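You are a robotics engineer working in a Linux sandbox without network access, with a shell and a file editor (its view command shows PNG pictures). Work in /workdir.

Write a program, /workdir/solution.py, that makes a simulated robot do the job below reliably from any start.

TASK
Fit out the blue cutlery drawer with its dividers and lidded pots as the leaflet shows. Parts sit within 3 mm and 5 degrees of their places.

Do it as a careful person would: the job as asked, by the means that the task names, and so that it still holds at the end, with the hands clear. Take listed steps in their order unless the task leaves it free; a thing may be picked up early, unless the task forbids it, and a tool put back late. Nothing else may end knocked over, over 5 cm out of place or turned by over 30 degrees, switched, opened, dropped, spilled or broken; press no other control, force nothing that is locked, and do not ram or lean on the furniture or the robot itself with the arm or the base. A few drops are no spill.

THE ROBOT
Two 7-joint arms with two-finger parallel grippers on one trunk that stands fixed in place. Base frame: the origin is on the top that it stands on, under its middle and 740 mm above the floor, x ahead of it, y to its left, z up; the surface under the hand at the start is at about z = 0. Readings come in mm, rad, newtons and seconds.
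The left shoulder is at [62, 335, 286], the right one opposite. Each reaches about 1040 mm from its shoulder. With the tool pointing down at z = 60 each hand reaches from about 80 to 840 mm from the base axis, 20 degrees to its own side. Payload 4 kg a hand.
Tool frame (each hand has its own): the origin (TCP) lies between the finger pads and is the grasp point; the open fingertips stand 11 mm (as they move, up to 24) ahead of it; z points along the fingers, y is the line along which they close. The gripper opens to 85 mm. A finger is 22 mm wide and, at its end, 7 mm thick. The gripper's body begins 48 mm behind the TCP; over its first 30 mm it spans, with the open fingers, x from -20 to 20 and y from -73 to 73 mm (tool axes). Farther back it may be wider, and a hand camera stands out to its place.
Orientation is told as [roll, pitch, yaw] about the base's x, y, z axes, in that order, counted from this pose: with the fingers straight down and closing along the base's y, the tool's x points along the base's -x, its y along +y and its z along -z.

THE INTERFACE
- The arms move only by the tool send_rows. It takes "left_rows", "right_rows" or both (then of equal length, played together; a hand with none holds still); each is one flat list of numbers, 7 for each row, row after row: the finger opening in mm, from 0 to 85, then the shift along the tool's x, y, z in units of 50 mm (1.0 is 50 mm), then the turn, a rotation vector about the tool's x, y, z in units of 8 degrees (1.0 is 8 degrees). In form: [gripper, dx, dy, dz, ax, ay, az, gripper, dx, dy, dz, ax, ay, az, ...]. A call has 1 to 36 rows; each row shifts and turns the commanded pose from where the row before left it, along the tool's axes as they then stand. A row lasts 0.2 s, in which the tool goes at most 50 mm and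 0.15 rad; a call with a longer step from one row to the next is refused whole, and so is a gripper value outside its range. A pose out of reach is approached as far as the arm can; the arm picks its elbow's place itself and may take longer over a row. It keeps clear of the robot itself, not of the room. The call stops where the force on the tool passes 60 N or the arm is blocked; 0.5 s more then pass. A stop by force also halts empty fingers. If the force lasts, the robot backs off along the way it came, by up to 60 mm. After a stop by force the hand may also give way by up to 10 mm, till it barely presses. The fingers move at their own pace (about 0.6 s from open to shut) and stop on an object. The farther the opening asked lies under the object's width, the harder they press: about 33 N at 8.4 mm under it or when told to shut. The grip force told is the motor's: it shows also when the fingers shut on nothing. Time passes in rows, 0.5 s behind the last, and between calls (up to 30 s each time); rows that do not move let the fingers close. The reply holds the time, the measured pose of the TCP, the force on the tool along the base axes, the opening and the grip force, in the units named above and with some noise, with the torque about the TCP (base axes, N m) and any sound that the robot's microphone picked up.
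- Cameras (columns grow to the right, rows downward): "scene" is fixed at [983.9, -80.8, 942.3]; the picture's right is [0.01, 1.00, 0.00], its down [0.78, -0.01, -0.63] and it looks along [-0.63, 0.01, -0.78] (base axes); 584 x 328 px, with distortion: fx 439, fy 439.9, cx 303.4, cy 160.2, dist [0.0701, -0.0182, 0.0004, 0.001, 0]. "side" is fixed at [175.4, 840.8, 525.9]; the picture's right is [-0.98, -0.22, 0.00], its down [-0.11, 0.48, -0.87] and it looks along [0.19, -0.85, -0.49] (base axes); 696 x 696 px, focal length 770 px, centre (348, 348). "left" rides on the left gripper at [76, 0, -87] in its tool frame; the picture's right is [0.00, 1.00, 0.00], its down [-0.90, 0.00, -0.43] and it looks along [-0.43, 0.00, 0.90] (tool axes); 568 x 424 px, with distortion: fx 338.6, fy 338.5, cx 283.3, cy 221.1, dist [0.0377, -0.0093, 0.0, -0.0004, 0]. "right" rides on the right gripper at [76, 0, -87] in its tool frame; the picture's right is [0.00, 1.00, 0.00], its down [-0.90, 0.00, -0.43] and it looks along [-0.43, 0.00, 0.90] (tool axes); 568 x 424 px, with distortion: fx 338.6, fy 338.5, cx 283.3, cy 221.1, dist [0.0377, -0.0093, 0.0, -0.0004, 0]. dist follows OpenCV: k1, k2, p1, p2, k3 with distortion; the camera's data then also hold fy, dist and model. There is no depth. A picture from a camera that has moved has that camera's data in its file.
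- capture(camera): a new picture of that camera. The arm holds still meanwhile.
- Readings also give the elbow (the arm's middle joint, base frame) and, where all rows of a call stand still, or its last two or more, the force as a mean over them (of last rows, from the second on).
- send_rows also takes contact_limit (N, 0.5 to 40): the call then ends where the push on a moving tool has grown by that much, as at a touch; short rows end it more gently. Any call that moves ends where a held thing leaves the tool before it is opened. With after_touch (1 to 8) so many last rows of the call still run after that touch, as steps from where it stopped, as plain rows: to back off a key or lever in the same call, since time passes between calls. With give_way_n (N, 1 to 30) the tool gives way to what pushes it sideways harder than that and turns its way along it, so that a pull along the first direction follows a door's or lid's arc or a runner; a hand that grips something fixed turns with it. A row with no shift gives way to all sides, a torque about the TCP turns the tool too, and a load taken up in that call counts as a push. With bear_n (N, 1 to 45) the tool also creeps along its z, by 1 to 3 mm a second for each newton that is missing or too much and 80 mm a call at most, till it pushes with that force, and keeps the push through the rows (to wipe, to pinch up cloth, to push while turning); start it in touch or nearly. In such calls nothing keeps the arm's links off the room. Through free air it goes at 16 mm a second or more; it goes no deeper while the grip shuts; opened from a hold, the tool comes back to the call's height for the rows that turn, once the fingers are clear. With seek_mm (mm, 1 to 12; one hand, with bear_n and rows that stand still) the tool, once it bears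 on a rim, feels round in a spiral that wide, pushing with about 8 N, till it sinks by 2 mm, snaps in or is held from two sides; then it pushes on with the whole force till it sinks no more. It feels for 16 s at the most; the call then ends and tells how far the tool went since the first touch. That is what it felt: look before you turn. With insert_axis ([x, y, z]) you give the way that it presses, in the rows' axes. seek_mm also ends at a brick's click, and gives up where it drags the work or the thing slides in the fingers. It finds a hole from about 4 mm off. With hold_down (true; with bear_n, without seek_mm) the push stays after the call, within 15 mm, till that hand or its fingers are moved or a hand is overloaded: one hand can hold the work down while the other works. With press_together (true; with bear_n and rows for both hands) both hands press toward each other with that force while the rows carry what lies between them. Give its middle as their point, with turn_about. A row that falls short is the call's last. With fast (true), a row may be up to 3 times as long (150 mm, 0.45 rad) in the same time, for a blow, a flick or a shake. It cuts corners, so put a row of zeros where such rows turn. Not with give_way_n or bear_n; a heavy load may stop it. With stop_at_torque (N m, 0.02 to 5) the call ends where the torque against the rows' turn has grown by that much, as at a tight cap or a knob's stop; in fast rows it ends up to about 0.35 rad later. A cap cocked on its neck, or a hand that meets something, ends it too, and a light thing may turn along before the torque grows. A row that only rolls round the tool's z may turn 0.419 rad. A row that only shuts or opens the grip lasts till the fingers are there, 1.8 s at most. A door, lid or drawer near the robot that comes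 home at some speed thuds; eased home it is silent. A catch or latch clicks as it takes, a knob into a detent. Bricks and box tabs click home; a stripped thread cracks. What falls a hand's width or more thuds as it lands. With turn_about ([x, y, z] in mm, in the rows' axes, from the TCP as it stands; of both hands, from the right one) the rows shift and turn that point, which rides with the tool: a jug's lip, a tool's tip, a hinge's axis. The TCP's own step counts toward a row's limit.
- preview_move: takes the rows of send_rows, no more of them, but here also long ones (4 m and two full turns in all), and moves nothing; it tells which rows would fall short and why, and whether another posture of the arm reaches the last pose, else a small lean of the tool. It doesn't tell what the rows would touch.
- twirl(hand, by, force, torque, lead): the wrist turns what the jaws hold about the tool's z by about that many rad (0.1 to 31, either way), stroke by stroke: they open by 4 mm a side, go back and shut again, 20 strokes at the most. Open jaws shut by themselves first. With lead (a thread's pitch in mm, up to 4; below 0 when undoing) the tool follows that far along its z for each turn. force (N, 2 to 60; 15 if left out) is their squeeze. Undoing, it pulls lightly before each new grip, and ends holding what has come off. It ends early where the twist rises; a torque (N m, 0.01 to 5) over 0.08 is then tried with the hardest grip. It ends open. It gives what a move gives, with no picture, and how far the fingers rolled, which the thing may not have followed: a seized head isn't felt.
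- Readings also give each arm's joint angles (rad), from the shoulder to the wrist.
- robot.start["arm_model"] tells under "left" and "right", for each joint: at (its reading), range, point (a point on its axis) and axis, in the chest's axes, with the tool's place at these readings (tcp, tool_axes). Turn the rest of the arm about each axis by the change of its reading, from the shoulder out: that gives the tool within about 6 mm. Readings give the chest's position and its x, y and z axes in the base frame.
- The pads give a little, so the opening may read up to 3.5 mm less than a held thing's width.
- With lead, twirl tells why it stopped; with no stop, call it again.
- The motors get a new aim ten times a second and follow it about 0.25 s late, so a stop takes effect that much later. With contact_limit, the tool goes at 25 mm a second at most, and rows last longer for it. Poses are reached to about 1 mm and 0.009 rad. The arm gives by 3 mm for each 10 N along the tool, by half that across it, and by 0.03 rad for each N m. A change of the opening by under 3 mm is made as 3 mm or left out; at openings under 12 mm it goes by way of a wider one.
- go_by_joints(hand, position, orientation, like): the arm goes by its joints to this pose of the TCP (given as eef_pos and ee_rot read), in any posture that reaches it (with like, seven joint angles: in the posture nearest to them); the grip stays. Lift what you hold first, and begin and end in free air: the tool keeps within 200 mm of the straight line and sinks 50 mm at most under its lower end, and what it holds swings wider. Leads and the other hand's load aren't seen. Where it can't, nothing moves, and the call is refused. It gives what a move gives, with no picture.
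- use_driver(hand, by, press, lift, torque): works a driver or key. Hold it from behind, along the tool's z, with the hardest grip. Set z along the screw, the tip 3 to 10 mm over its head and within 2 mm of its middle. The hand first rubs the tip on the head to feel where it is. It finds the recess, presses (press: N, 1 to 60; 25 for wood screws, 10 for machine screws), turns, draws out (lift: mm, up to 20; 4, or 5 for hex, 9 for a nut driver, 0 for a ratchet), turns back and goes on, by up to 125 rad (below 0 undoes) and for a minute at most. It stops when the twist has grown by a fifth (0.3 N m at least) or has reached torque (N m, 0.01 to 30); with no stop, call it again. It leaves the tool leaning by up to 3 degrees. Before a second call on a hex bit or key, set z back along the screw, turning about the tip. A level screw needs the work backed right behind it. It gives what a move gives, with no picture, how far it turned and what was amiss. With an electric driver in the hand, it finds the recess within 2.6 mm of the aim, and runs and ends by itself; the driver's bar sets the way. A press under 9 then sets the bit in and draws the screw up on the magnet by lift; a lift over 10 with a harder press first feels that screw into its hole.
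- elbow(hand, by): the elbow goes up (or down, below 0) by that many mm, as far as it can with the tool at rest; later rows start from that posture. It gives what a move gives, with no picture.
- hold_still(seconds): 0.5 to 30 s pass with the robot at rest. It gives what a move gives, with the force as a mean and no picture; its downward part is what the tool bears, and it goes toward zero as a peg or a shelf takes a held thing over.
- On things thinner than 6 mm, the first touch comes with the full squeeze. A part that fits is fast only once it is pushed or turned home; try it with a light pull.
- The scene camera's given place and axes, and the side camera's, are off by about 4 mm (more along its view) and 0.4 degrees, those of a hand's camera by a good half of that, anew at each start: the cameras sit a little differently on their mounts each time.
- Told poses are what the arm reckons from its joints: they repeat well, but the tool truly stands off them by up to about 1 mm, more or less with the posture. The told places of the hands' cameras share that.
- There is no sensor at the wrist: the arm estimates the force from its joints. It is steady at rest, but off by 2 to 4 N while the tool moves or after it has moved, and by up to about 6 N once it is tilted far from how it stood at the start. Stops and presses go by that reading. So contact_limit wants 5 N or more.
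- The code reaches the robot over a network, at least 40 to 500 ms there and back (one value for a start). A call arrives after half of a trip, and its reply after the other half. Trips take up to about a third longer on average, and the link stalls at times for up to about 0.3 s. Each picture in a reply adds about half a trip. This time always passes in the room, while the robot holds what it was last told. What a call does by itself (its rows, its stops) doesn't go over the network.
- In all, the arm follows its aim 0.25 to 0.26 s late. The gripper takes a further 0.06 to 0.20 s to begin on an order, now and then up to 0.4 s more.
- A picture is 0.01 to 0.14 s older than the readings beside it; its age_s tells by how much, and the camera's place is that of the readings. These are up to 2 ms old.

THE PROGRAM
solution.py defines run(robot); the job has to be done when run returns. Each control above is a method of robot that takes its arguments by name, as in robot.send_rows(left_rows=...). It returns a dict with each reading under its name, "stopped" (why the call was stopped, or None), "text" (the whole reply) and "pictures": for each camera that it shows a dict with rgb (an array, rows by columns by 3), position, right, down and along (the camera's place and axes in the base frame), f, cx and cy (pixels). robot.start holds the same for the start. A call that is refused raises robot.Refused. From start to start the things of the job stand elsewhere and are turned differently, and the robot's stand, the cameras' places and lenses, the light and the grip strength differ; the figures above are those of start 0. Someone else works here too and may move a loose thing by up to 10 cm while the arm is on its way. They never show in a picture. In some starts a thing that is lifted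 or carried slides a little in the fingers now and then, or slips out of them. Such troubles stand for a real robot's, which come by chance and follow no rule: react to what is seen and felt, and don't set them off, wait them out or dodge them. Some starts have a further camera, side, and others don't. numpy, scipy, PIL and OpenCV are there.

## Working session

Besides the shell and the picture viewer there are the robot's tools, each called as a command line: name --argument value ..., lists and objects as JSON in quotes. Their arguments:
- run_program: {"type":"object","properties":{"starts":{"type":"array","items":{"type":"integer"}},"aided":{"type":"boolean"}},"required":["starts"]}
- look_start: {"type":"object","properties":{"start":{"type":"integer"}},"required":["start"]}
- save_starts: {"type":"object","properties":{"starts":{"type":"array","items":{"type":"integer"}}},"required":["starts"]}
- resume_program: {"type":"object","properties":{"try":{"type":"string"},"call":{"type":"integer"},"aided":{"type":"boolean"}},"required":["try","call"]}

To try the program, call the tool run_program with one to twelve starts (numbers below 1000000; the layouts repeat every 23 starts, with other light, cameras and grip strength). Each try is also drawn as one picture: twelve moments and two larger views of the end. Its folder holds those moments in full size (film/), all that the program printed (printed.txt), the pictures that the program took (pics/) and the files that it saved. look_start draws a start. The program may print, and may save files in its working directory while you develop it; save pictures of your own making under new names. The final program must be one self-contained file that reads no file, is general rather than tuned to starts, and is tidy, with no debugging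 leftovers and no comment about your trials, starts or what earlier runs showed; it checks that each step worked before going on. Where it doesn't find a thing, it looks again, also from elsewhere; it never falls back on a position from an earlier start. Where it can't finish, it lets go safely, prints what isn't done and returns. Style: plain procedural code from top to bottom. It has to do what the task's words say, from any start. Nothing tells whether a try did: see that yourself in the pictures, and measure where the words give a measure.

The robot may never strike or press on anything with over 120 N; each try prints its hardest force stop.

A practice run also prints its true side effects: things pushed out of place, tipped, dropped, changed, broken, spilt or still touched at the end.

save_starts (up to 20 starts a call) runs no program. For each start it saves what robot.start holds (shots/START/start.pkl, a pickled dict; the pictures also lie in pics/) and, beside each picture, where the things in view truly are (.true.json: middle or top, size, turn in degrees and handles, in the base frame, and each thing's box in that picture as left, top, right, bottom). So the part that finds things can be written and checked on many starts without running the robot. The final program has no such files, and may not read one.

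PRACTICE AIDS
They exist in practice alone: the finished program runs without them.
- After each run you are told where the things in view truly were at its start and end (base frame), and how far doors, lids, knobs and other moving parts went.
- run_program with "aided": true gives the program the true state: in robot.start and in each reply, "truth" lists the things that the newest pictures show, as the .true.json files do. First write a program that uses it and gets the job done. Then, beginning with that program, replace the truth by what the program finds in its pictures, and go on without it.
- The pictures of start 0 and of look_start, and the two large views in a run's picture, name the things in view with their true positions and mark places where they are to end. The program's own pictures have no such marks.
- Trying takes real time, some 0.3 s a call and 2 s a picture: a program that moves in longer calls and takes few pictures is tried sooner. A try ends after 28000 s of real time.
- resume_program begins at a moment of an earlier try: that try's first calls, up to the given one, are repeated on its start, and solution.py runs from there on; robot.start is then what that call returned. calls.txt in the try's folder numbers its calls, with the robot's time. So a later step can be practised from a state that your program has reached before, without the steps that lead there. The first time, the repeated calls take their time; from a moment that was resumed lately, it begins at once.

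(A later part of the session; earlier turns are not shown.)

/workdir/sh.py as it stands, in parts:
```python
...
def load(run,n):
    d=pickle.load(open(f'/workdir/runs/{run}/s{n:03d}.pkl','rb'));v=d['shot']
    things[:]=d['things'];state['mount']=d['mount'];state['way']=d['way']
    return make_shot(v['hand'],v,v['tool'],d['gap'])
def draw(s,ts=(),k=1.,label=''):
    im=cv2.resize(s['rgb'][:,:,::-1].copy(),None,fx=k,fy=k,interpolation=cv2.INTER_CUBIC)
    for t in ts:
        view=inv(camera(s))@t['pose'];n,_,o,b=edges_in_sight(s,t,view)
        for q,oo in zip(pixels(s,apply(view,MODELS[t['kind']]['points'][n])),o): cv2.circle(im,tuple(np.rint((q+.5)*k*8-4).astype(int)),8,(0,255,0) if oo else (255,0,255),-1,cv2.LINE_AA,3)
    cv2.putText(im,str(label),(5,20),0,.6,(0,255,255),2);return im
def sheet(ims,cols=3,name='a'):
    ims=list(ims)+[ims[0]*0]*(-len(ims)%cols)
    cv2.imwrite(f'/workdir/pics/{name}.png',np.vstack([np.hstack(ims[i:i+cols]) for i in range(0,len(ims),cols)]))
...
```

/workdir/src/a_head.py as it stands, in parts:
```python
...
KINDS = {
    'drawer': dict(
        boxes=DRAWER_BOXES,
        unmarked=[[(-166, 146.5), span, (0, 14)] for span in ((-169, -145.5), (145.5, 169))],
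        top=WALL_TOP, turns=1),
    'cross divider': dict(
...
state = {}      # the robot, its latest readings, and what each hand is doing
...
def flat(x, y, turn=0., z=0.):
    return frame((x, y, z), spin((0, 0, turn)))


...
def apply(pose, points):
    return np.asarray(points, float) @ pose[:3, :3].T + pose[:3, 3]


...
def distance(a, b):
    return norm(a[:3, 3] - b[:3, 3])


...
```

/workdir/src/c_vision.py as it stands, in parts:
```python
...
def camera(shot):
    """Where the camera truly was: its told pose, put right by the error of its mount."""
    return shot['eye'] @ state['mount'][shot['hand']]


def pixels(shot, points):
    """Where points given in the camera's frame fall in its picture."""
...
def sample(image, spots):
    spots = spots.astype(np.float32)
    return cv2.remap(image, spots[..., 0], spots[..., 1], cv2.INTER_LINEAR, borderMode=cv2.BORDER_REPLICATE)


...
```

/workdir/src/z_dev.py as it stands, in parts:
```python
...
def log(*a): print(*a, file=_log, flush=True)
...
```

run_program --starts '[0,1,2,3,5,6,7,8,9,10,11,12]'

```text
start 0: the program ran to its end; ended at 697 s after 394 calls; force stops 0; side effects: none; picture: runs/013_start0/film.png
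truly, at the start (base frame, mm): cross divider middle [360.0, 395.0, 23.0], turned 0.0 degrees; long divider middle [360.0, 350.0, 23.0], turned 180.0 degrees; long divider middle [360.0, 305.0, 23.0], turned 180.0 degrees; long divider middle [360.0, 260.0, 23.0], turned 180.0 degrees; short divider middle [270.0, -350.0, 23.0], turned -90.0 degrees; beech pot middle [393.0, -601.0, 32.0], turned 95.0 degrees; walnut lid middle [384.0, -343.0, 13.0], turned 50.0 degrees; short divider middle [320.0, -350.0, 23.0], turned -90.0 degrees; beech pot middle [387.0, -474.0, 32.0], turned 83.0 degrees; walnut lid middle [498.0, -369.0, 13.0], turned 3.0 degrees; cutlery drawer middle [366.0, -50.0, 40.0], turned 90.0 degrees; leaflet middle [672.0, -162.0, 133.0], turned -96.0 degrees
truly, at the end (base frame, mm): cross divider middle [270.0, -50.0, 32.0], turned -90.0 degrees; long divider middle [340.0, -119.0, 32.0], turned 180.0 degrees; long divider middle [340.0, -50.0, 32.0], turned 180.0 degrees; long divider middle [340.0, 19.0, 32.0], turned 180.0 degrees; short divider middle [385.0, -16.0, 32.0], turned -90.0 degrees; beech pot middle [236.0, -83.0, 41.0], turned 180.0 degrees; walnut lid middle [236.0, -153.0, 80.0], turned 90.0 degrees; short divider middle [386.0, 53.0, 32.0], turned 90.0 degrees; beech pot middle [236.0, -153.0, 41.0], turned -180.0 degrees; walnut lid middle [404.0, -139.0, 30.0], turned 0.0 degrees; cutlery drawer middle [366.0, -50.0, 40.0], turned 90.0 degrees; leaflet middle [672.0, -162.0, 133.0], turned -96.0 degrees
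CRASH Trouble('the hand was stopped on its way') 386

start 1: the program ran to its end; ended at 681 s after 395 calls; force stops 0; side effects: none; picture: runs/013_start1/film.png
truly, at the start (base frame, mm): cross divider middle [360.0, 395.0, 23.0], turned 0.0 degrees; long divider middle [360.0, 350.0, 23.0], turned 180.0 degrees; long divider middle [360.0, 305.0, 23.0], turned 180.0 degrees; long divider middle [360.0, 260.0, 23.0], turned 180.0 degrees; short divider middle [270.0, -350.0, 23.0], turned -90.0 degrees; beech pot middle [495.0, -323.0, 32.0], turned -126.0 degrees; walnut lid middle [320.0, -469.0, 13.0], turned 56.0 degrees; short divider middle [320.0, -350.0, 23.0], turned -90.0 degrees; beech pot middle [483.0, -423.0, 32.0], turned 120.0 degrees; walnut lid middle [512.0, -590.0, 13.0], turned 28.0 degrees; leaflet middle [677.0, -5.0, 133.0], turned -86.0 degrees; cutlery drawer middle [366.0, -50.0, 40.0], turned 90.0 degrees
truly, at the end (base frame, mm): cross divider middle [270.0, -50.0, 32.0], turned -90.0 degrees; long divider middle [340.0, -50.0, 32.0], turned 180.0 degrees; long divider middle [340.0, -119.0, 32.0], turned 180.0 degrees; long divider middle [340.0, 19.0, 32.0], turned -180.0 degrees; short divider middle [385.0, -17.0, 32.0], turned -90.0 degrees; beech pot middle [236.0, -152.0, 41.0], turned -90.0 degrees; walnut lid middle [320.0, -469.0, 13.0], turned 56.0 degrees; short divider middle [385.0, 54.0, 32.0], turned 90.0 degrees; beech pot middle [235.0, -85.0, 41.0], turned -180.0 degrees; walnut lid middle [236.0, -153.0, 80.0], turned 90.0 degrees
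CRASH Trouble('the lid is not where it was') 386

start 2: the program ran to its end; ended at 528 s after 299 calls; force stops 0; side effects: none; picture: runs/013_start2/film.png
truly, at the start (base frame, mm): cross divider middle [360.0, 395.0, 23.0], turned 0.0 degrees; long divider middle [360.0, 350.0, 23.0], turned 180.0 degrees; long divider middle [360.0, 305.0, 23.0], turned 180.0 degrees; long divider middle [360.0, 260.0, 23.0], turned 180.0 degrees; short divider middle [270.0, -350.0, 23.0], turned -90.0 degrees; beech pot middle [427.0, -336.0, 32.0], turned 140.0 degrees; walnut lid middle [363.0, -502.0, 13.0], turned -91.0 degrees; short divider middle [320.0, -350.0, 23.0], turned -90.0 degrees; beech pot middle [471.0, -466.0, 32.0], turned -173.0 degrees; walnut lid middle [181.0, -312.0, 13.0], turned -152.0 degrees; cutlery drawer middle [366.0, -50.0, 40.0], turned 90.0 degrees; leaflet middle [669.0, -62.0, 133.0], turned -91.0 degrees
truly, at the end (base frame, mm): cross divider middle [270.0, -50.0, 32.0], turned -90.0 degrees; long divider middle [340.0, -50.0, 32.0], turned 180.0 degrees; long divider middle [339.0, -118.0, 32.0], turned 180.0 degrees; long divider middle [340.0, 20.0, 32.0], turned 180.0 degrees; short divider middle [385.0, 54.0, 32.0], turned -90.0 degrees; beech pot middle [427.0, -336.0, 32.0], turned 140.0 degrees; walnut lid middle [363.0, -502.0, 13.0], turned -91.0 degrees; short divider middle [384.0, -15.0, 32.0], turned 90.0 degrees; beech pot middle [543.0, -446.0, 32.0], turned -171.0 degrees; walnut lid middle [181.0, -312.0, 13.0], turned -152.0 degrees
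CRASH Trouble('the pot is not where it was') 290

start 3: the program ran to its end; ended at 565 s after 405 calls; force stops 0; side effects: none; picture: runs/013_start3/film.png
truly, at the start (base frame, mm): cross divider middle [310.0, 445.0, 23.0], turned 0.0 degrees; long divider middle [310.0, 400.0, 23.0], turned -180.0 degrees; long divider middle [310.0, 355.0, 23.0], turned -180.0 degrees; long divider middle [310.0, 310.0, 23.0], turned -180.0 degrees; short divider middle [220.0, -300.0, 23.0], turned -90.0 degrees; beech pot middle [217.0, -433.0, 32.0], turned 98.0 degrees; walnut lid middle [25.0, -229.0, 13.0], turned 37.0 degrees; short divider middle [270.0, -300.0, 23.0], turned -90.0 degrees; beech pot middle [327.0, -403.0, 32.0], turned -128.0 degrees; walnut lid middle [450.0, -234.0, 13.0], turned -56.0 degrees; cutlery drawer middle [316.0, 0.0, 40.0], turned 90.0 degrees; leaflet middle [631.0, -59.0, 133.0], turned -94.0 degrees
truly, at the end (base frame, mm): cross divider middle [220.0, 0.0, 32.0], turned -90.0 degrees; long divider middle [290.0, 0.0, 32.0], turned 180.0 degrees; long divider middle [290.0, 69.0, 32.0], turned -180.0 degrees; long divider middle [290.0, -69.0, 32.0], turned 180.0 degrees; short divider middle [335.0, 34.0, 32.0], turned -90.0 degrees; beech pot middle [185.0, -104.0, 41.0], turned 179.0 degrees; walnut lid middle [186.0, -34.0, 80.0], turned 0.0 degrees; short divider middle [335.0, 103.0, 32.0], turned -90.0 degrees; beech pot middle [185.0, -34.0, 41.0], turned 0.0 degrees; walnut lid middle [185.0, -103.0, 80.0], turned -1.0 degrees

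start 5: the program ran to its end; ended at 704 s after 407 calls; force stops 0; side effects: none; picture: runs/013_start5/film.png
truly, at the start (base frame, mm): cross divider middle [360.0, 395.0, 23.0], turned 0.0 degrees; long divider middle [360.0, 350.0, 23.0], turned -180.0 degrees; long divider middle [360.0, 305.0, 23.0], turned -180.0 degrees; long divider middle [360.0, 260.0, 23.0], turned -180.0 degrees; short divider middle [270.0, -350.0, 23.0], turned -90.0 degrees; beech pot middle [136.0, -432.0, 32.0], turned 11.0 degrees; walnut lid middle [481.0, -472.0, 13.0], turned 25.0 degrees; short divider middle [320.0, -350.0, 23.0], turned -90.0 degrees; beech pot middle [493.0, -606.0, 32.0], turned 34.0 degrees; walnut lid middle [169.0, -313.0, 13.0], turned -15.0 degrees; cutlery drawer middle [366.0, -50.0, 40.0], turned 90.0 degrees; leaflet middle [688.0, -126.0, 133.0], turned -86.0 degrees
truly, at the end (base frame, mm): cross divider middle [270.0, -50.0, 32.0], turned -90.0 degrees; long divider middle [340.0, 19.0, 32.0], turned 180.0 degrees; long divider middle [340.0, -119.0, 32.0], turned 180.0 degrees; long divider middle [340.0, -50.0, 32.0], turned 180.0 degrees; short divider middle [385.0, 53.0, 32.0], turned -90.0 degrees; beech pot middle [236.0, -152.0, 41.0], turned -180.0 degrees; walnut lid middle [236.0, -152.0, 80.0], turned 90.0 degrees; short divider middle [385.0, -15.0, 32.0], turned 90.0 degrees; beech pot middle [236.0, -85.0, 41.0], turned 180.0 degrees; walnut lid middle [237.0, -85.0, 80.0], turned -90.0 degrees; cross screwdriver middle [161.0, 920.0, 101.0], turned 0.0 degrees

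start 6: the program ran to its end; ended at 306 s after 200 calls; force stops 0; side effects: none; picture: runs/013_start6/film.png
truly, at the start (base frame, mm): cross divider middle [360.0, 445.0, 23.0], turned 0.0 degrees; long divider middle [360.0, 400.0, 23.0], turned 180.0 degrees; long divider middle [360.0, 355.0, 23.0], turned 180.0 degrees; long divider middle [360.0, 310.0, 23.0], turned 180.0 degrees; short divider middle [270.0, -300.0, 23.0], turned -90.0 degrees; beech pot middle [466.0, -460.0, 32.0], turned -176.0 degrees; walnut lid middle [281.0, -409.0, 13.0], turned 63.0 degrees; short divider middle [320.0, -300.0, 23.0], turned -90.0 degrees; beech pot middle [476.0, -241.0, 32.0], turned 2.0 degrees; walnut lid middle [308.0, -524.0, 13.0], turned 84.0 degrees; cutlery drawer middle [366.0, 0.0, 40.0], turned 90.0 degrees; leaflet middle [676.0, 59.0, 133.0], turned -88.0 degrees
truly, at the end (base frame, mm): cross divider middle [270.0, 0.0, 32.0], turned -90.0 degrees; long divider middle [341.0, 0.0, 32.0], turned 180.0 degrees; long divider middle [361.0, 355.0, 23.0], turned 180.0 degrees; long divider middle [340.0, -70.0, 32.0], turned 180.0 degrees; short divider middle [270.0, -300.0, 23.0], turned -90.0 degrees; beech pot middle [466.0, -460.0, 32.0], turned -176.0 degrees; walnut lid middle [281.0, -409.0, 13.0], turned 63.0 degrees; short divider middle [320.0, -300.0, 23.0], turned -90.0 degrees; beech pot middle [476.0, -241.0, 32.0], turned 2.0 degrees; walnut lid middle [308.0, -524.0, 13.0], turned 84.0 degrees
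CRASH Trouble('the hand was stopped on its way up') 192

start 7: the program ran to its end; ended at 374 s after 249 calls; force stops 0; side effects: none; picture: runs/013_start7/film.png
truly, at the start (base frame, mm): cross divider middle [310.0, 445.0, 23.0], turned 0.0 degrees; long divider middle [310.0, 400.0, 23.0], turned 180.0 degrees; long divider middle [310.0, 355.0, 23.0], turned 180.0 degrees; long divider middle [310.0, 310.0, 23.0], turned 180.0 degrees; short divider middle [220.0, -300.0, 23.0], turned -90.0 degrees; beech pot middle [246.0, -385.0, 32.0], turned -105.0 degrees; walnut lid middle [368.0, -557.0, 13.0], turned -59.0 degrees; short divider middle [270.0, -300.0, 23.0], turned -90.0 degrees; beech pot middle [485.0, -363.0, 32.0], turned -132.0 degrees; walnut lid middle [390.0, -360.0, 13.0], turned -165.0 degrees; leaflet middle [611.0, 33.0, 133.0], turned -92.0 degrees; cutlery drawer middle [316.0, 0.0, 40.0], turned 90.0 degrees
truly, at the end (base frame, mm): cross divider middle [220.0, 0.0, 32.0], turned -90.0 degrees; long divider middle [290.0, 0.0, 32.0], turned 180.0 degrees; long divider middle [290.0, 69.0, 32.0], turned 180.0 degrees; long divider middle [290.0, -69.0, 32.0], turned -180.0 degrees; short divider middle [335.0, 33.0, 69.0], turned -90.0 degrees; beech pot middle [246.0, -385.0, 32.0], turned -105.0 degrees; walnut lid middle [368.0, -557.0, 13.0], turned -59.0 degrees; short divider middle [270.0, -300.0, 23.0], turned -90.0 degrees; beech pot middle [485.0, -363.0, 32.0], turned -132.0 degrees; walnut lid middle [390.0, -360.0, 13.0], turned -165.0 degrees; cutlery drawer middle [316.0, 0.0, 40.0], turned 90.0 degrees; leaflet middle [611.0, 33.0, 133.0], turned -92.0 degrees
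CRASH Trouble('the short divider is not where it was') 240

start 8: the program ran to its end; ended at 416 s after 250 calls; force stops 0; side effects: none; picture: runs/013_start8/film.png
truly, at the start (base frame, mm): cross divider middle [310.0, 445.0, 23.0], turned 0.0 degrees; long divider middle [310.0, 400.0, 23.0], turned 180.0 degrees; long divider middle [310.0, 355.0, 23.0], turned 180.0 degrees; long divider middle [310.0, 310.0, 23.0], turned 180.0 degrees; short divider middle [220.0, -300.0, 23.0], turned -90.0 degrees; beech pot middle [400.0, -277.0, 32.0], turned 135.0 degrees; walnut lid middle [411.0, -557.0, 13.0], turned -4.0 degrees; short divider middle [270.0, -300.0, 23.0], turned -90.0 degrees; beech pot middle [387.0, -396.0, 32.0], turned -90.0 degrees; walnut lid middle [-7.0, -240.0, 13.0], turned 78.0 degrees; leaflet middle [623.0, -117.0, 133.0], turned -94.0 degrees; cutlery drawer middle [316.0, 0.0, 40.0], turned 90.0 degrees
truly, at the end (base frame, mm): cross divider middle [220.0, 0.0, 32.0], turned -90.0 degrees; long divider middle [290.0, -1.0, 32.0], turned 180.0 degrees; long divider middle [291.0, 69.0, 32.0], turned 180.0 degrees; long divider middle [290.0, -70.0, 32.0], turned 180.0 degrees; short divider middle [335.0, 33.0, 69.0], turned -90.0 degrees; beech pot middle [400.0, -277.0, 32.0], turned 135.0 degrees; walnut lid middle [411.0, -557.0, 13.0], turned -4.0 degrees; short divider middle [270.0, -300.0, 23.0], turned -90.0 degrees; beech pot middle [387.0, -396.0, 32.0], turned -90.0 degrees; walnut lid middle [-7.0, -240.0, 13.0], turned 78.0 degrees; cutlery drawer middle [316.0, 0.0, 40.0], turned 90.0 degrees; leaflet middle [623.0, -117.0, 133.0], turned -94.0 degrees
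CRASH Trouble('the short divider is not where it was') 241

start 9: the program ran to its end; ended at 309 s after 201 calls; force stops 0; side effects: none; picture: runs/013_start9/film.png
truly, at the start (base frame, mm): cross divider middle [360.0, 345.0, 23.0], turned 0.0 degrees; long divider middle [360.0, 300.0, 23.0], turned 180.0 degrees; long divider middle [360.0, 255.0, 23.0], turned 180.0 degrees; long divider middle [360.0, 210.0, 23.0], turned 180.0 degrees; short divider middle [270.0, -400.0, 23.0], turned -90.0 degrees; beech pot middle [467.0, -381.0, 32.0], turned 7.0 degrees; walnut lid middle [227.0, -578.0, 13.0], turned 19.0 degrees; short divider middle [320.0, -400.0, 23.0], turned -90.0 degrees; beech pot middle [189.0, -469.0, 32.0], turned -99.0 degrees; walnut lid middle [459.0, -618.0, 13.0], turned -58.0 degrees; cutlery drawer middle [366.0, -100.0, 40.0], turned 90.0 degrees; leaflet middle [699.0, -150.0, 133.0], turned -90.0 degrees
truly, at the end (base frame, mm): cross divider middle [270.0, -100.0, 32.0], turned -90.0 degrees; long divider middle [339.0, -169.0, 32.0], turned 180.0 degrees; long divider middle [350.0, 290.0, 17.0], turned -171.0 degrees; long divider middle [339.0, -100.0, 32.0], turned 180.0 degrees; short divider middle [270.0, -400.0, 23.0], turned -90.0 degrees; beech pot middle [467.0, -381.0, 32.0], turned 7.0 degrees; walnut lid middle [227.0, -578.0, 13.0], turned 19.0 degrees; short divider middle [320.0, -400.0, 23.0], turned -90.0 degrees; beech pot middle [189.0, -469.0, 32.0], turned -99.0 degrees; walnut lid middle [459.0, -618.0, 13.0], turned -58.0 degrees
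CRASH Trouble('the hand was stopped on its way up') 193

start 10: the program ran to its end; ended at 183 s after 100 calls; force stops 0; side effects: none; picture: runs/013_start10/film.png
truly, at the start (base frame, mm): cross divider middle [360.0, 395.0, 23.0], turned 0.0 degrees; long divider middle [360.0, 350.0, 23.0], turned 180.0 degrees; long divider middle [360.0, 305.0, 23.0], turned 180.0 degrees; long divider middle [360.0, 260.0, 23.0], turned 180.0 degrees; short divider middle [270.0, -350.0, 23.0], turned -90.0 degrees; beech pot middle [417.0, -545.0, 32.0], turned -168.0 degrees; walnut lid middle [189.0, -358.0, 13.0], turned 48.0 degrees; short divider middle [320.0, -350.0, 23.0], turned -90.0 degrees; beech pot middle [484.0, -319.0, 32.0], turned 172.0 degrees; walnut lid middle [216.0, -531.0, 13.0], turned -28.0 degrees; cutlery drawer middle [366.0, -50.0, 40.0], turned 90.0 degrees; leaflet middle [678.0, -137.0, 133.0], turned -88.0 degrees
truly, at the end (base frame, mm): cross divider middle [276.0, -30.0, 40.0], turned -82.0 degrees; long divider middle [360.0, 350.0, 23.0], turned 180.0 degrees; long divider middle [360.0, 305.0, 23.0], turned 180.0 degrees; long divider middle [360.0, 260.0, 23.0], turned 180.0 degrees; short divider middle [270.0, -350.0, 23.0], turned -90.0 degrees; beech pot middle [417.0, -545.0, 32.0], turned -168.0 degrees; walnut lid middle [189.0, -358.0, 13.0], turned 48.0 degrees; short divider middle [320.0, -350.0, 23.0], turned -90.0 degrees; beech pot middle [484.0, -319.0, 32.0], turned 172.0 degrees; walnut lid middle [216.0, -531.0, 13.0], turned -28.0 degrees; cutlery drawer middle [366.0, -50.0, 40.0], turned 90.0 degrees; leaflet middle [678.0, -137.0, 133.0], turned -88.0 degrees
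CRASH Trouble('the hand was stopped on its way') 92

start 11: the program ran to its end; ended at 428 s after 231 calls; force stops 0; side effects: none; picture: runs/013_start11/film.png
truly, at the start (base frame, mm): cross divider middle [360.0, 345.0, 23.0], turned 0.0 degrees; long divider middle [360.0, 300.0, 23.0], turned 180.0 degrees; long divider middle [360.0, 255.0, 23.0], turned 180.0 degrees; long divider middle [360.0, 210.0, 23.0], turned 180.0 degrees; short divider middle [270.0, -400.0, 23.0], turned -90.0 degrees; beech pot middle [452.0, -453.0, 32.0], turned -113.0 degrees; walnut lid middle [298.0, -498.0, 13.0], turned -115.0 degrees; short divider middle [320.0, -400.0, 23.0], turned -90.0 degrees; beech pot middle [443.0, -587.0, 32.0], turned 155.0 degrees; walnut lid middle [172.0, -337.0, 13.0], turned 41.0 degrees; cutlery drawer middle [366.0, -100.0, 40.0], turned 90.0 degrees; leaflet middle [664.0, -162.0, 133.0], turned -90.0 degrees
truly, at the end (base frame, mm): cross divider middle [270.0, -101.0, 32.0], turned -90.0 degrees; long divider middle [340.0, -170.0, 32.0], turned 180.0 degrees; long divider middle [341.0, -31.0, 32.0], turned -180.0 degrees; long divider middle [340.0, -101.0, 32.0], turned 180.0 degrees; short divider middle [270.0, -400.0, 23.0], turned -90.0 degrees; beech pot middle [452.0, -453.0, 32.0], turned -113.0 degrees; walnut lid middle [298.0, -498.0, 13.0], turned -115.0 degrees; short divider middle [452.0, -346.0, 5.0], turned -66.0 degrees; beech pot middle [443.0, -587.0, 32.0], turned 155.0 degrees; walnut lid middle [172.0, -337.0, 13.0], turned 41.0 degrees; cutlery drawer middle [366.0, -100.0, 40.0], turned 90.0 degrees; electric cross screwdriver middle [78.0, 869.0, 159.0], turned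 0.0 degrees; leaflet middle [664.0, -162.0, 133.0], turned -90.0 degrees
CRASH Trouble('the hand was stopped on its way') 223

start 12: the program ran to its end; ended at 608 s after 400 calls; force stops 0; side effects: none; picture: runs/013_start12/film.png
truly, at the start (base frame, mm): cross divider middle [310.0, 445.0, 23.0], turned 0.0 degrees; long divider middle [310.0, 400.0, 23.0], turned 180.0 degrees; long divider middle [310.0, 355.0, 23.0], turned 180.0 degrees; long divider middle [310.0, 310.0, 23.0], turned 180.0 degrees; short divider middle [220.0, -300.0, 23.0], turned -90.0 degrees; beech pot middle [391.0, -233.0, 32.0], turned 119.0 degrees; walnut lid middle [567.0, -348.0, 13.0], turned -99.0 degrees; short divider middle [270.0, -300.0, 23.0], turned -90.0 degrees; beech pot middle [214.0, -416.0, 32.0], turned -113.0 degrees; walnut lid middle [448.0, -381.0, 13.0], turned -28.0 degrees; leaflet middle [610.0, 99.0, 133.0], turned -93.0 degrees; cutlery drawer middle [316.0, 0.0, 40.0], turned 90.0 degrees
truly, at the end (base frame, mm): cross divider middle [220.0, 0.0, 32.0], turned -90.0 degrees; long divider middle [290.0, 0.0, 32.0], turned 180.0 degrees; long divider middle [290.0, 69.0, 32.0], turned -180.0 degrees; long divider middle [290.0, -69.0, 32.0], turned 180.0 degrees; short divider middle [335.0, 103.0, 32.0], turned -90.0 degrees; walnut lid middle [186.0, -34.0, 80.0], turned 0.0 degrees; short divider middle [335.0, 34.0, 32.0], turned -90.0 degrees; beech pot middle [186.0, -33.0, 41.0], turned 0.0 degrees
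```

```bash
cd /workdir; python - <<'E'
exec(open('sh.py').read().split("if __name__")[0])
ims=[]
for st in (0,6,9,10,11,2):
    fs=sorted(glob.glob(f'runs/013_start{st}/s*.pkl'))
    n=int(fs[-2][-7:-4]);ims.append(draw(load(f'013_start{st}',n),(),1,f'{st}:{n}'))
sheet(ims)
E
for s in 7 8; do echo start $s; awk '/==== take/{c++} c==5' runs/013_start$s/log.txt | sed 's/STOP stopped in/STOP/; s/(left hand).*//; s/(right hand).*//' | grep -E '====|##|STOP|contact' | cut -c1-170; done
```

```text
start 7
==== take short divider [ 220.16 -299.04   -0.25] 89.9 left 180 lean 15 call 206
  ## confirm 0.99 [0.58 0.58 -0.03 | -0.0 -0.4 1.6]
218 335.3 l send 15 {'contact_limit': 10} [219.4, -294.1, 44.5] [0.001, 0.261, 1.571] F [-1.7, 0.1, 1.6] [0.09, -0.26, 0.05] 30.0 0.1  
  ## confirm 0.85 [0.63 0.24 -0.10 | -0.0 -0.2 -2.3]
  ## held 0.75 [0.10 0.91 -0.51 | 0.0 -1.9 -0.5]
  ## held 0.73 [0.10 0.51 -0.51 | 0.0 -1.9 -0.2]
  ## drawer 0.77 [0.44 -0.76 0.00 | 0.0 0.0 -2.1]
  ## held 0.62 [0.10 0.47 -0.51 | -0.0 -1.9 0.1]
  ## drawer -1.00 [-0.10 0.61 0.00 | 0.0 0.0 1.0]
  ## aim [-0.48 0.30 55.43 | -2.9 5.3 -2.4]
235 353.3 l send 11 {'contact_limit': 5} [334.5, 40.4, 97.6] [0.003, 0.262, 1.578] F [-1.6, -0.5, 2.2] [0.18, -0.21, -0.02] 8.7 26.0  
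  ## entry [0.04 0.22 43.80 | 2.9 -1.7 7.0]
236 355.2 l send 24 {'contact_limit': 8} [334.5, 40.0, 92.2] [0.004, 0.265, 1.576] F [-2.1, 0.0, 1.5] [0.02, -0.37, 0.03] 8.7 25.4 STOP row 6 
  ## down [-0.50 0.27 38.41 | 3.9 1.3 4.7]
  ## confirm 0.42 [0.09 0.53 0.85 | -2.4 0.4 3.8]
start 8
==== take short divider [ 219.65 -299.71   -0.21] 90.2 left 180 lean 15 call 209
  ## confirm 0.96 [0.02 0.13 -0.01 | -0.0 -0.2 -2.8]
221 373.6 l send 15 {'contact_limit': 10} [219.6, -295.2, 44.3] [0.003, 0.267, 1.571] F [0.3, -0.1, 1.1] [-0.05, -0.04, -0.08] 29.9 0.0  
  ## confirm 0.86 [0.25 0.12 -0.14 | 0.0 -0.3 -2.4]
  ## held 0.82 [-0.44 0.21 -0.59 | 0.0 1.2 0.8]
  ## held 0.79 [-0.44 0.38 -0.59 | 0.0 1.2 0.9]
  ## drawer 0.81 [-0.06 0.13 0.00 | 0.0 0.0 -0.7]
  ## held 0.82 [-0.44 0.44 -0.59 | 0.0 1.2 1.4]
  ## drawer 0.73 [-0.15 0.65 0.00 | 0.0 0.0 0.0]
  ## aim [0.03 0.04 55.21 | -1.9 1.4 -0.1]
236 393.2 l send 11 {'contact_limit': 5} [334.7, 39.5, 98.1] [-0.002, 0.262, 1.569] F [0.2, 0.2, 2.7] [0.07, 0.0, -0.09] 8.8 22.2  
  ## entry [-0.07 -0.16 44.21 | -1.9 1.4 -0.1]
237 395.1 l send 24 {'contact_limit': 8} [334.9, 38.8, 92.2] [-0.002, 0.264, 1.569] F [0.8, -0.8, 3.2] [-0.07, 0.04, 0.01] 8.8 22.0 STOP row 6 
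  ## down [-0.86 -0.36 38.32 | -1.9 3.4 -0.1]
  ## confirm 0.52 [0.60 -0.78 0.52 | 3.5 12.9 1.2]
```

View /workdir/pics/a.png

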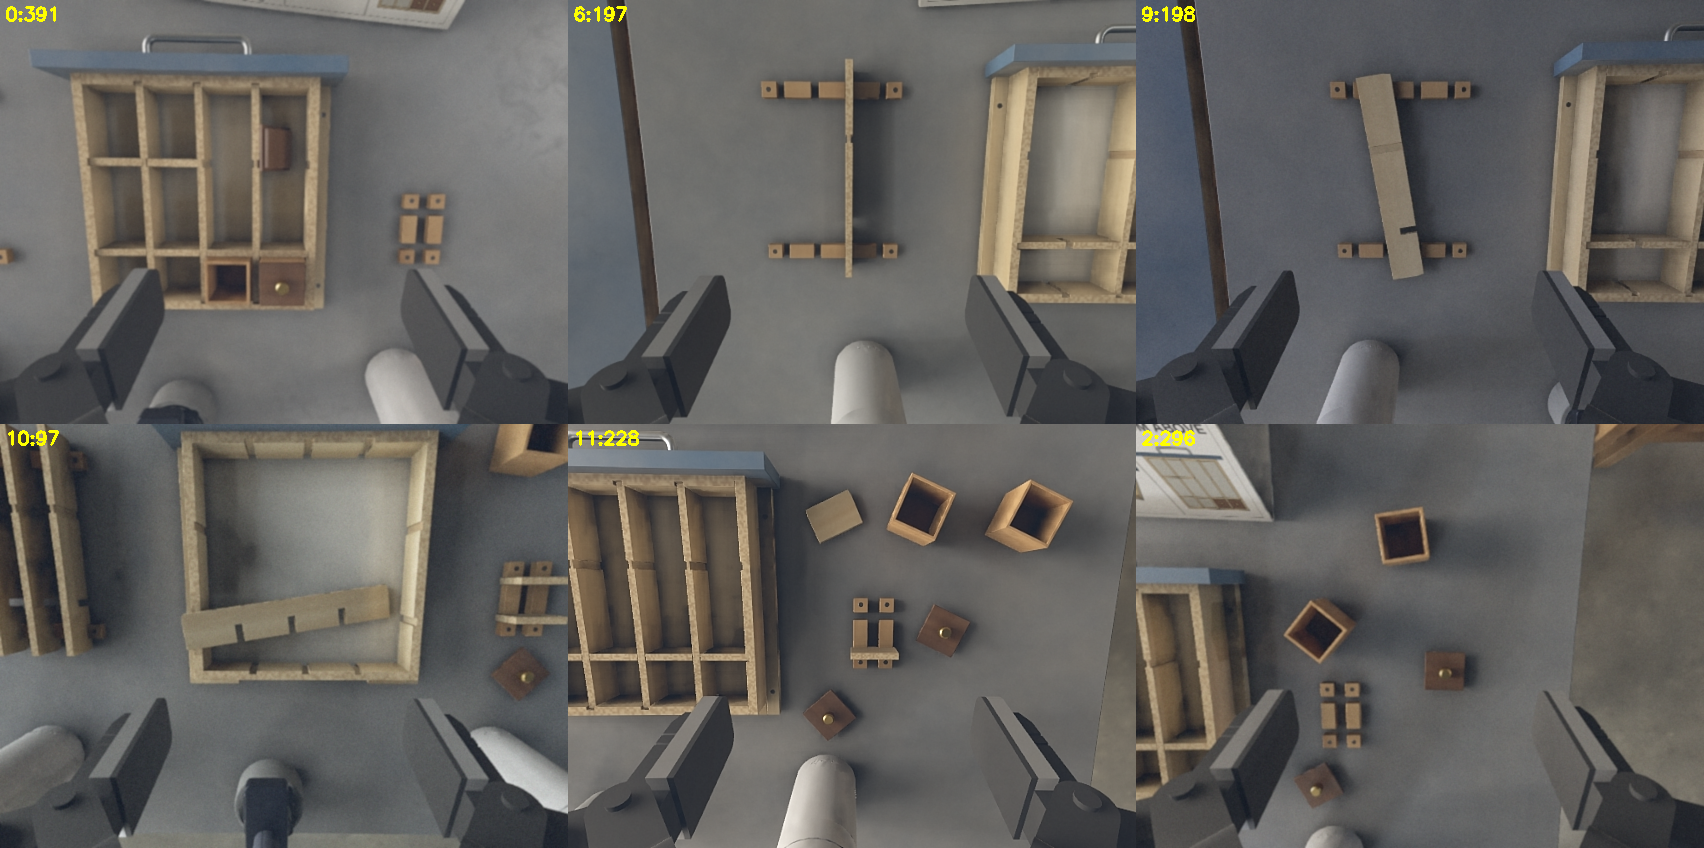

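```bash
cd /workdir; cat > t10.py <<'E'
exec(open('sh.py').read().split("if __name__")[0])
import re
def parts(run):
    L=open(f'runs/{run}/log.txt').read().split('==== take ')[1:]
    for p in L:
        looks=[int(m) for m in re.findall(r'^(\d+) look',p,re.M)]
        yield p.split(' [')[0],p.split('\n')[0].split('] ')[1],looks,p
def cur(s):
    w=state['way'];c=[t for t in things if t['kind']!='drawer']
    return min(c,key=lambda t:distance(t['pose'],s['tool']@inv(w['grip'])))
def flow(a,b,pts):
    def hp(s):
        g=np.log(s['rgb'].astype(np.float32).mean(2)+10);return cv2.GaussianBlur(g,(0,0),1)-cv2.GaussianBlur(g,(0,0),6)
    A,B=hp(a),hp(b);best=[]
    va=sample(A,pts[None])[0]
    for dy in np.arange(-40,40.1,.5):
        vb=sample(B,pts[None]+[0,dy])[0];best.append((np.corrcoef(va,vb)[0,1],dy))
    return max(best)
if __name__=='__main__':
  for run in sys.argv[1:]:
    out=[]
    for kind,head,looks,p in parts(run):
        if len(looks)<6: out.append(kind[:2]+' -');continue
        a=load(run,looks[2]);w=state['way'];pose=a['tool']@w['held'];top=KINDS[kind]['top']
        sg=1 if w['turn']==0 else -1
        if 'divider' in kind: P=np.array([(sg*x,y,top) for x in np.arange(14,31 if 'short' in kind else 80,.3) for y in np.arange(-3,3.1,.5)])
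        elif kind=='lid': P=apply(flat(0,0,np.radians(w['turn'])),[(x,y,top) for x in np.arange(12,27,.5) for y in np.arange(-18,18.1,1)])
        else: P=apply(flat(0,0,np.radians(w['turn'])),[(x,y,top) for x in np.arange(22,30,.3) for y in np.arange(-24,24.1,1)])
        pts=pixels(a,apply(inv(camera(a))@pose,P))
        out.append(kind[:2]+' '+' '.join('%.1f(%.0f)'%(r[1],r[0]*10) for r in [flow(a,load(run,n),pts) for n in looks[3:6]]))
    print(run[4:],' | '.join(out))
E
python t10.py $(cd runs; ls -d 013*)
```

```text
start0 cr -0.5(0) 0.0(1) 0.0(4) | lo 0.0(7) 0.0(6) -1.0(8) | lo 0.0(7) 0.0(7) 0.0(9) | lo 0.0(9) 0.0(9) 0.0(9) | sh -29.0(5) -0.5(8) 0.0(9) | sh -0.5(6) -0.5(6) 4.5(6) | po -5.0(9) -5.0(9) -5.0(9) | po -0.5(9) -0.5(9) 0.0(9) | li -2.5(5) 0.0(5) -1.5(5) | li 20.0(3) 35.5(2) 19.0(4)
start1 cr 29.0(-0) 29.0(-1) 1.5(3) | lo 0.5(6) 0.5(6) -4.0(6) | lo 0.0(6) 0.0(6) 0.5(8) | lo 0.0(7) 0.0(8) 0.0(8) | sh -23.0(5) -0.5(9) -0.5(9) | sh -31.5(6) -32.5(7) 12.0(6) | po -0.5(10) -0.5(9) -0.5(10) | po -0.5(9) -0.5(9) -0.5(9) | li -0.5(7) 1.0(6) -3.5(2) | li -
start10 cr 32.0(2) -23.5(1) -23.0(1)
start11 cr -31.5(0) 36.5(-1) 1.0(2) | lo 0.0(8) 0.0(7) 0.0(8) | lo 0.5(5) 1.0(4) 1.0(6) | lo 0.0(8) 0.0(9) 0.0(9) | sh 40.0(4) -38.0(4) -6.0(3)
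start12 cr 2.0(1) 2.0(2) 2.0(1) | lo 0.0(6) 0.0(7) -0.5(8) | lo 0.0(8) 0.0(8) 0.0(9) | lo 0.0(8) 0.0(8) 0.0(9) | sh -0.5(9) 0.0(9) 0.5(9) | sh 0.0(9) 0.0(9) 0.0(9) | po -0.5(9) -0.5(9) -0.5(9) | po -1.0(7) -1.0(8) -0.5(8) | li -0.5(8) 0.5(7) -1.5(4) | li -4.5(3) -4.5(5) -30.5(2)
start2 cr 30.5(2) 31.0(1) 0.5(6) | lo 2.0(4) 2.0(4) 0.0(5) | lo 0.5(4) 0.5(4) 0.0(10) | lo 0.5(5) 0.5(6) 0.0(9) | sh -28.5(6) -28.5(6) 0.0(8) | sh 0.0(9) -0.5(8) 0.0(8) | po -
start3 cr 35.0(1) 36.5(1) 40.0(1) | lo -4.5(5) -4.5(5) -6.5(6) | lo -19.0(2) -20.0(2) -24.0(1) | lo 0.0(6) -0.5(7) 0.0(9) | sh 0.0(9) 0.5(9) -0.5(9) | sh 26.5(6) -0.5(10) -0.5(10) | po -9.0(9) -9.0(9) -9.0(9) | po -1.0(7) -1.0(7) -1.5(7) | li 0.0(7) 0.0(7) -5.5(6) | li -0.5(9) -0.5(9) 0.0(8)
start5 cr 2.0(2) 1.5(1) 2.0(5) | lo 0.5(6) 0.5(7) 0.5(9) | lo 0.5(7) 0.5(7) 0.5(9) | lo 0.0(8) 0.0(8) 0.5(9) | sh -31.5(6) -31.5(7) 0.0(8) | sh 0.0(9) 0.5(9) 0.0(9) | po -0.5(9) -0.5(9) -0.5(9) | po -1.0(6) -1.5(7) -1.0(7) | li -0.5(6) 0.5(5) -1.5(2) | li -18.5(6) 1.5(4) -9.5(4)
start6 cr 39.5(0) 39.5(0) -32.5(2) | lo 0.5(3) 1.0(2) 0.0(4) | lo -7.0(7) -7.0(7) -6.5(8) | lo -2.0(2) 14.5(1) 24.5(1)
start7 cr 1.5(2) 1.5(1) 1.5(6) | lo 0.0(5) 0.0(5) -5.0(6) | lo 0.0(5) 0.0(6) 0.0(10) | lo 0.0(7) 0.0(7) 0.0(9) | sh 27.0(7) -0.5(8) -1.0(8)
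start8 cr 1.0(1) 1.0(1) 1.5(4) | lo 0.0(6) 0.0(5) 0.0(6) | lo 0.0(9) 0.0(9) 0.0(9) | lo 0.0(8) 0.0(9) 0.0(9) | sh 0.0(8) 0.0(8) 0.0(8)
start9 cr 0.5(0) 0.5(-0) 0.5(5) | lo 0.0(8) 0.0(8) 0.0(9) | lo 1.0(4) 1.5(3) 1.0(5) | lo -34.0(1) 40.0(0) 16.0(0)
```

```bash
cd /workdir; cat > t11.py <<'E'
exec(open('t10.py').read().split("if __name__")[0])
ims=[]
for st,k in [(3,1),(3,2),(6,2),(3,6),(0,6)]:
    run=f'013_start{st}';kind,head,looks,p=list(parts(run))[k]
    print(st,kind,head,*[l.strip() for l in p.split('\n') if '##' in l and ('held' in l or 'down' in l or 'final' in l)],sep='\n   ')
    r=(slice(0,424),slice(234,334)) if 'div' in kind else (slice(100,424),slice(160,410))
    for n in (looks[2],looks[3]):
        im=draw(load(run,n))[r];ims.append(cv2.resize(im,None,fx=636/im.shape[0],fy=636/im.shape[0])[:636])
a=np.hstack(ims[:6]+ims[6:8]);cv2.imwrite('pics/a.png',a)
E
python t11.py
```

```text
Traceback (most recent call last):
  File "/workdir/t11.py", line 1, in <module>
    exec(open('t10.py').read().split("if __name__")[0])
    ~~~~^^^^^^^^^^^^^^^^^^^^^^^^^^^^^^^^^^^^^^^^^^^^^^^
  File "<string>", line 1
    exec(open('sh.py').read().split("
                                    ^
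SyntaxError: unterminated string literal (detected at line 1)
```

View /workdir/pics/a.png

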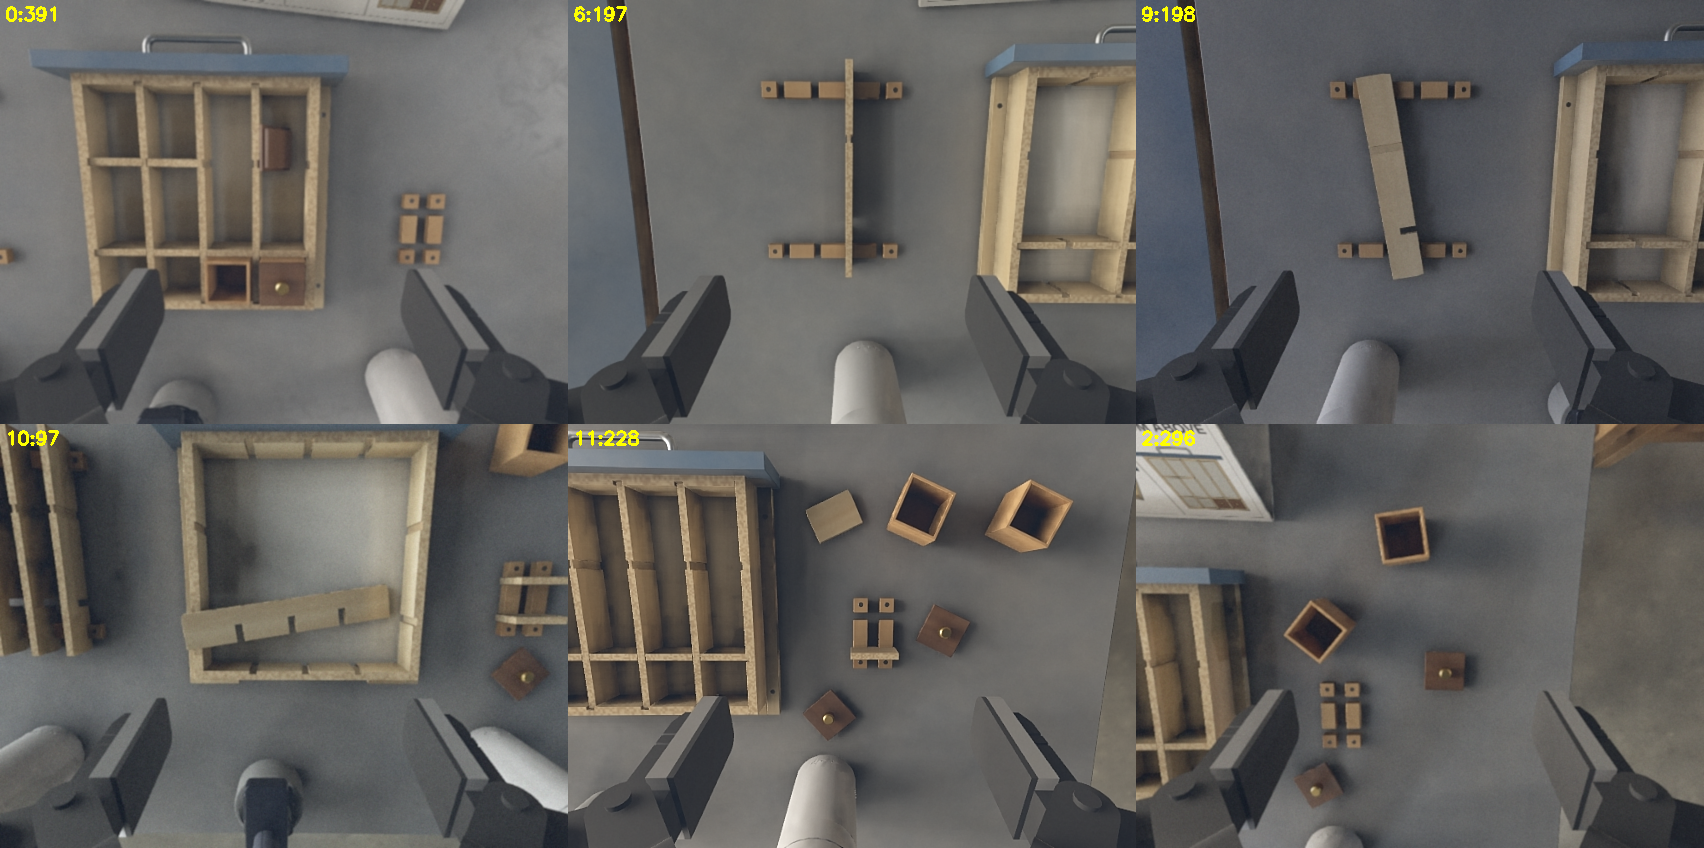

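```bash
cd /workdir; sed -i '1s/.*/from sh import */' t10.py; sed -i '1s/.*/from t10 import */' t11.py; python t11.py
```

```text
3
   long divider
   -0.1 left 0 lean 0 call 104
   ## held 0.84 [0.52 0.85 0.08 | -0.0 2.7 -0.1]
   ## held 0.69 [0.52 0.70 0.08 | 0.0 2.7 1.8]
   ## held 0.60 [0.52 0.35 0.08 | 0.0 2.7 3.4]
   ## down [0.85 -0.45 33.20 | 2.0 2.7 4.8]
   ## final 0.79 [-1.79 -0.88 14.34 | 1.8 25.3 -2.6]
3
   long divider
   -0.1 left 0 lean 0 call 138
   ## held 0.63 [0.16 0.86 0.88 | 0.0 0.9 0.7]
   ## held 0.36 [0.16 0.77 0.88 | 0.0 0.9 0.5]
   ## held 0.36 [0.17 0.25 0.88 | -0.0 0.9 -1.1]
   ## down [1.94 -1.03 52.50 | -5.0 -1.1 0.9]
   ## final 0.86 [-0.64 0.17 20.62 | -0.7 35.4 1.2]
6
   long divider
   -0.2 left 0 lean 0 call 140
   ## held 0.86 [-0.37 -0.77 0.38 | -0.0 0.8 -5.4]
   ## held 0.52 [-0.37 -0.91 0.38 | -0.0 0.8 -2.1]
   ## held 0.51 [-0.36 -0.88 0.38 | -0.0 0.8 -0.9]
   ## down [0.47 -0.56 6.50 | -2.0 -4.2 -2.9]
   ## final 1.00 [1.07 -0.66 0.40 | 3.1 -3.7 -2.9]
3
   pot
   7.6 right 0 lean -12 call 268
   ## held 0.90 [-0.76 0.48 -0.69 | -0.6 0.9 -2.9]
   ## held 0.87 [-1.25 -0.72 -4.34 | -0.2 4.2 -0.0]
   ## held 0.86 [-1.27 -0.49 -4.72 | 0.9 2.8 -2.0]
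   ## down [-0.18 -0.26 -0.64 | -1.1 3.4 5.9]
   ## final 0.84 [-0.28 -0.22 -1.54 | 0.3 6.4 6.5]
0
   pot
   82.8 right 270 lean 0 call 270
   ## held 0.92 [-0.61 0.71 -0.65 | 2.9 -1.7 4.4]
   ## held 0.77 [-0.16 1.58 -3.78 | 2.8 -2.2 3.8]
   ## held 0.84 [-0.54 1.36 -3.76 | 0.8 -1.2 4.6]
   ## down [-0.81 0.79 -0.61 | 5.8 3.8 3.3]
   ## final 0.87 [0.11 -0.46 -1.30 | -8.8 -2.8 3.0]
```

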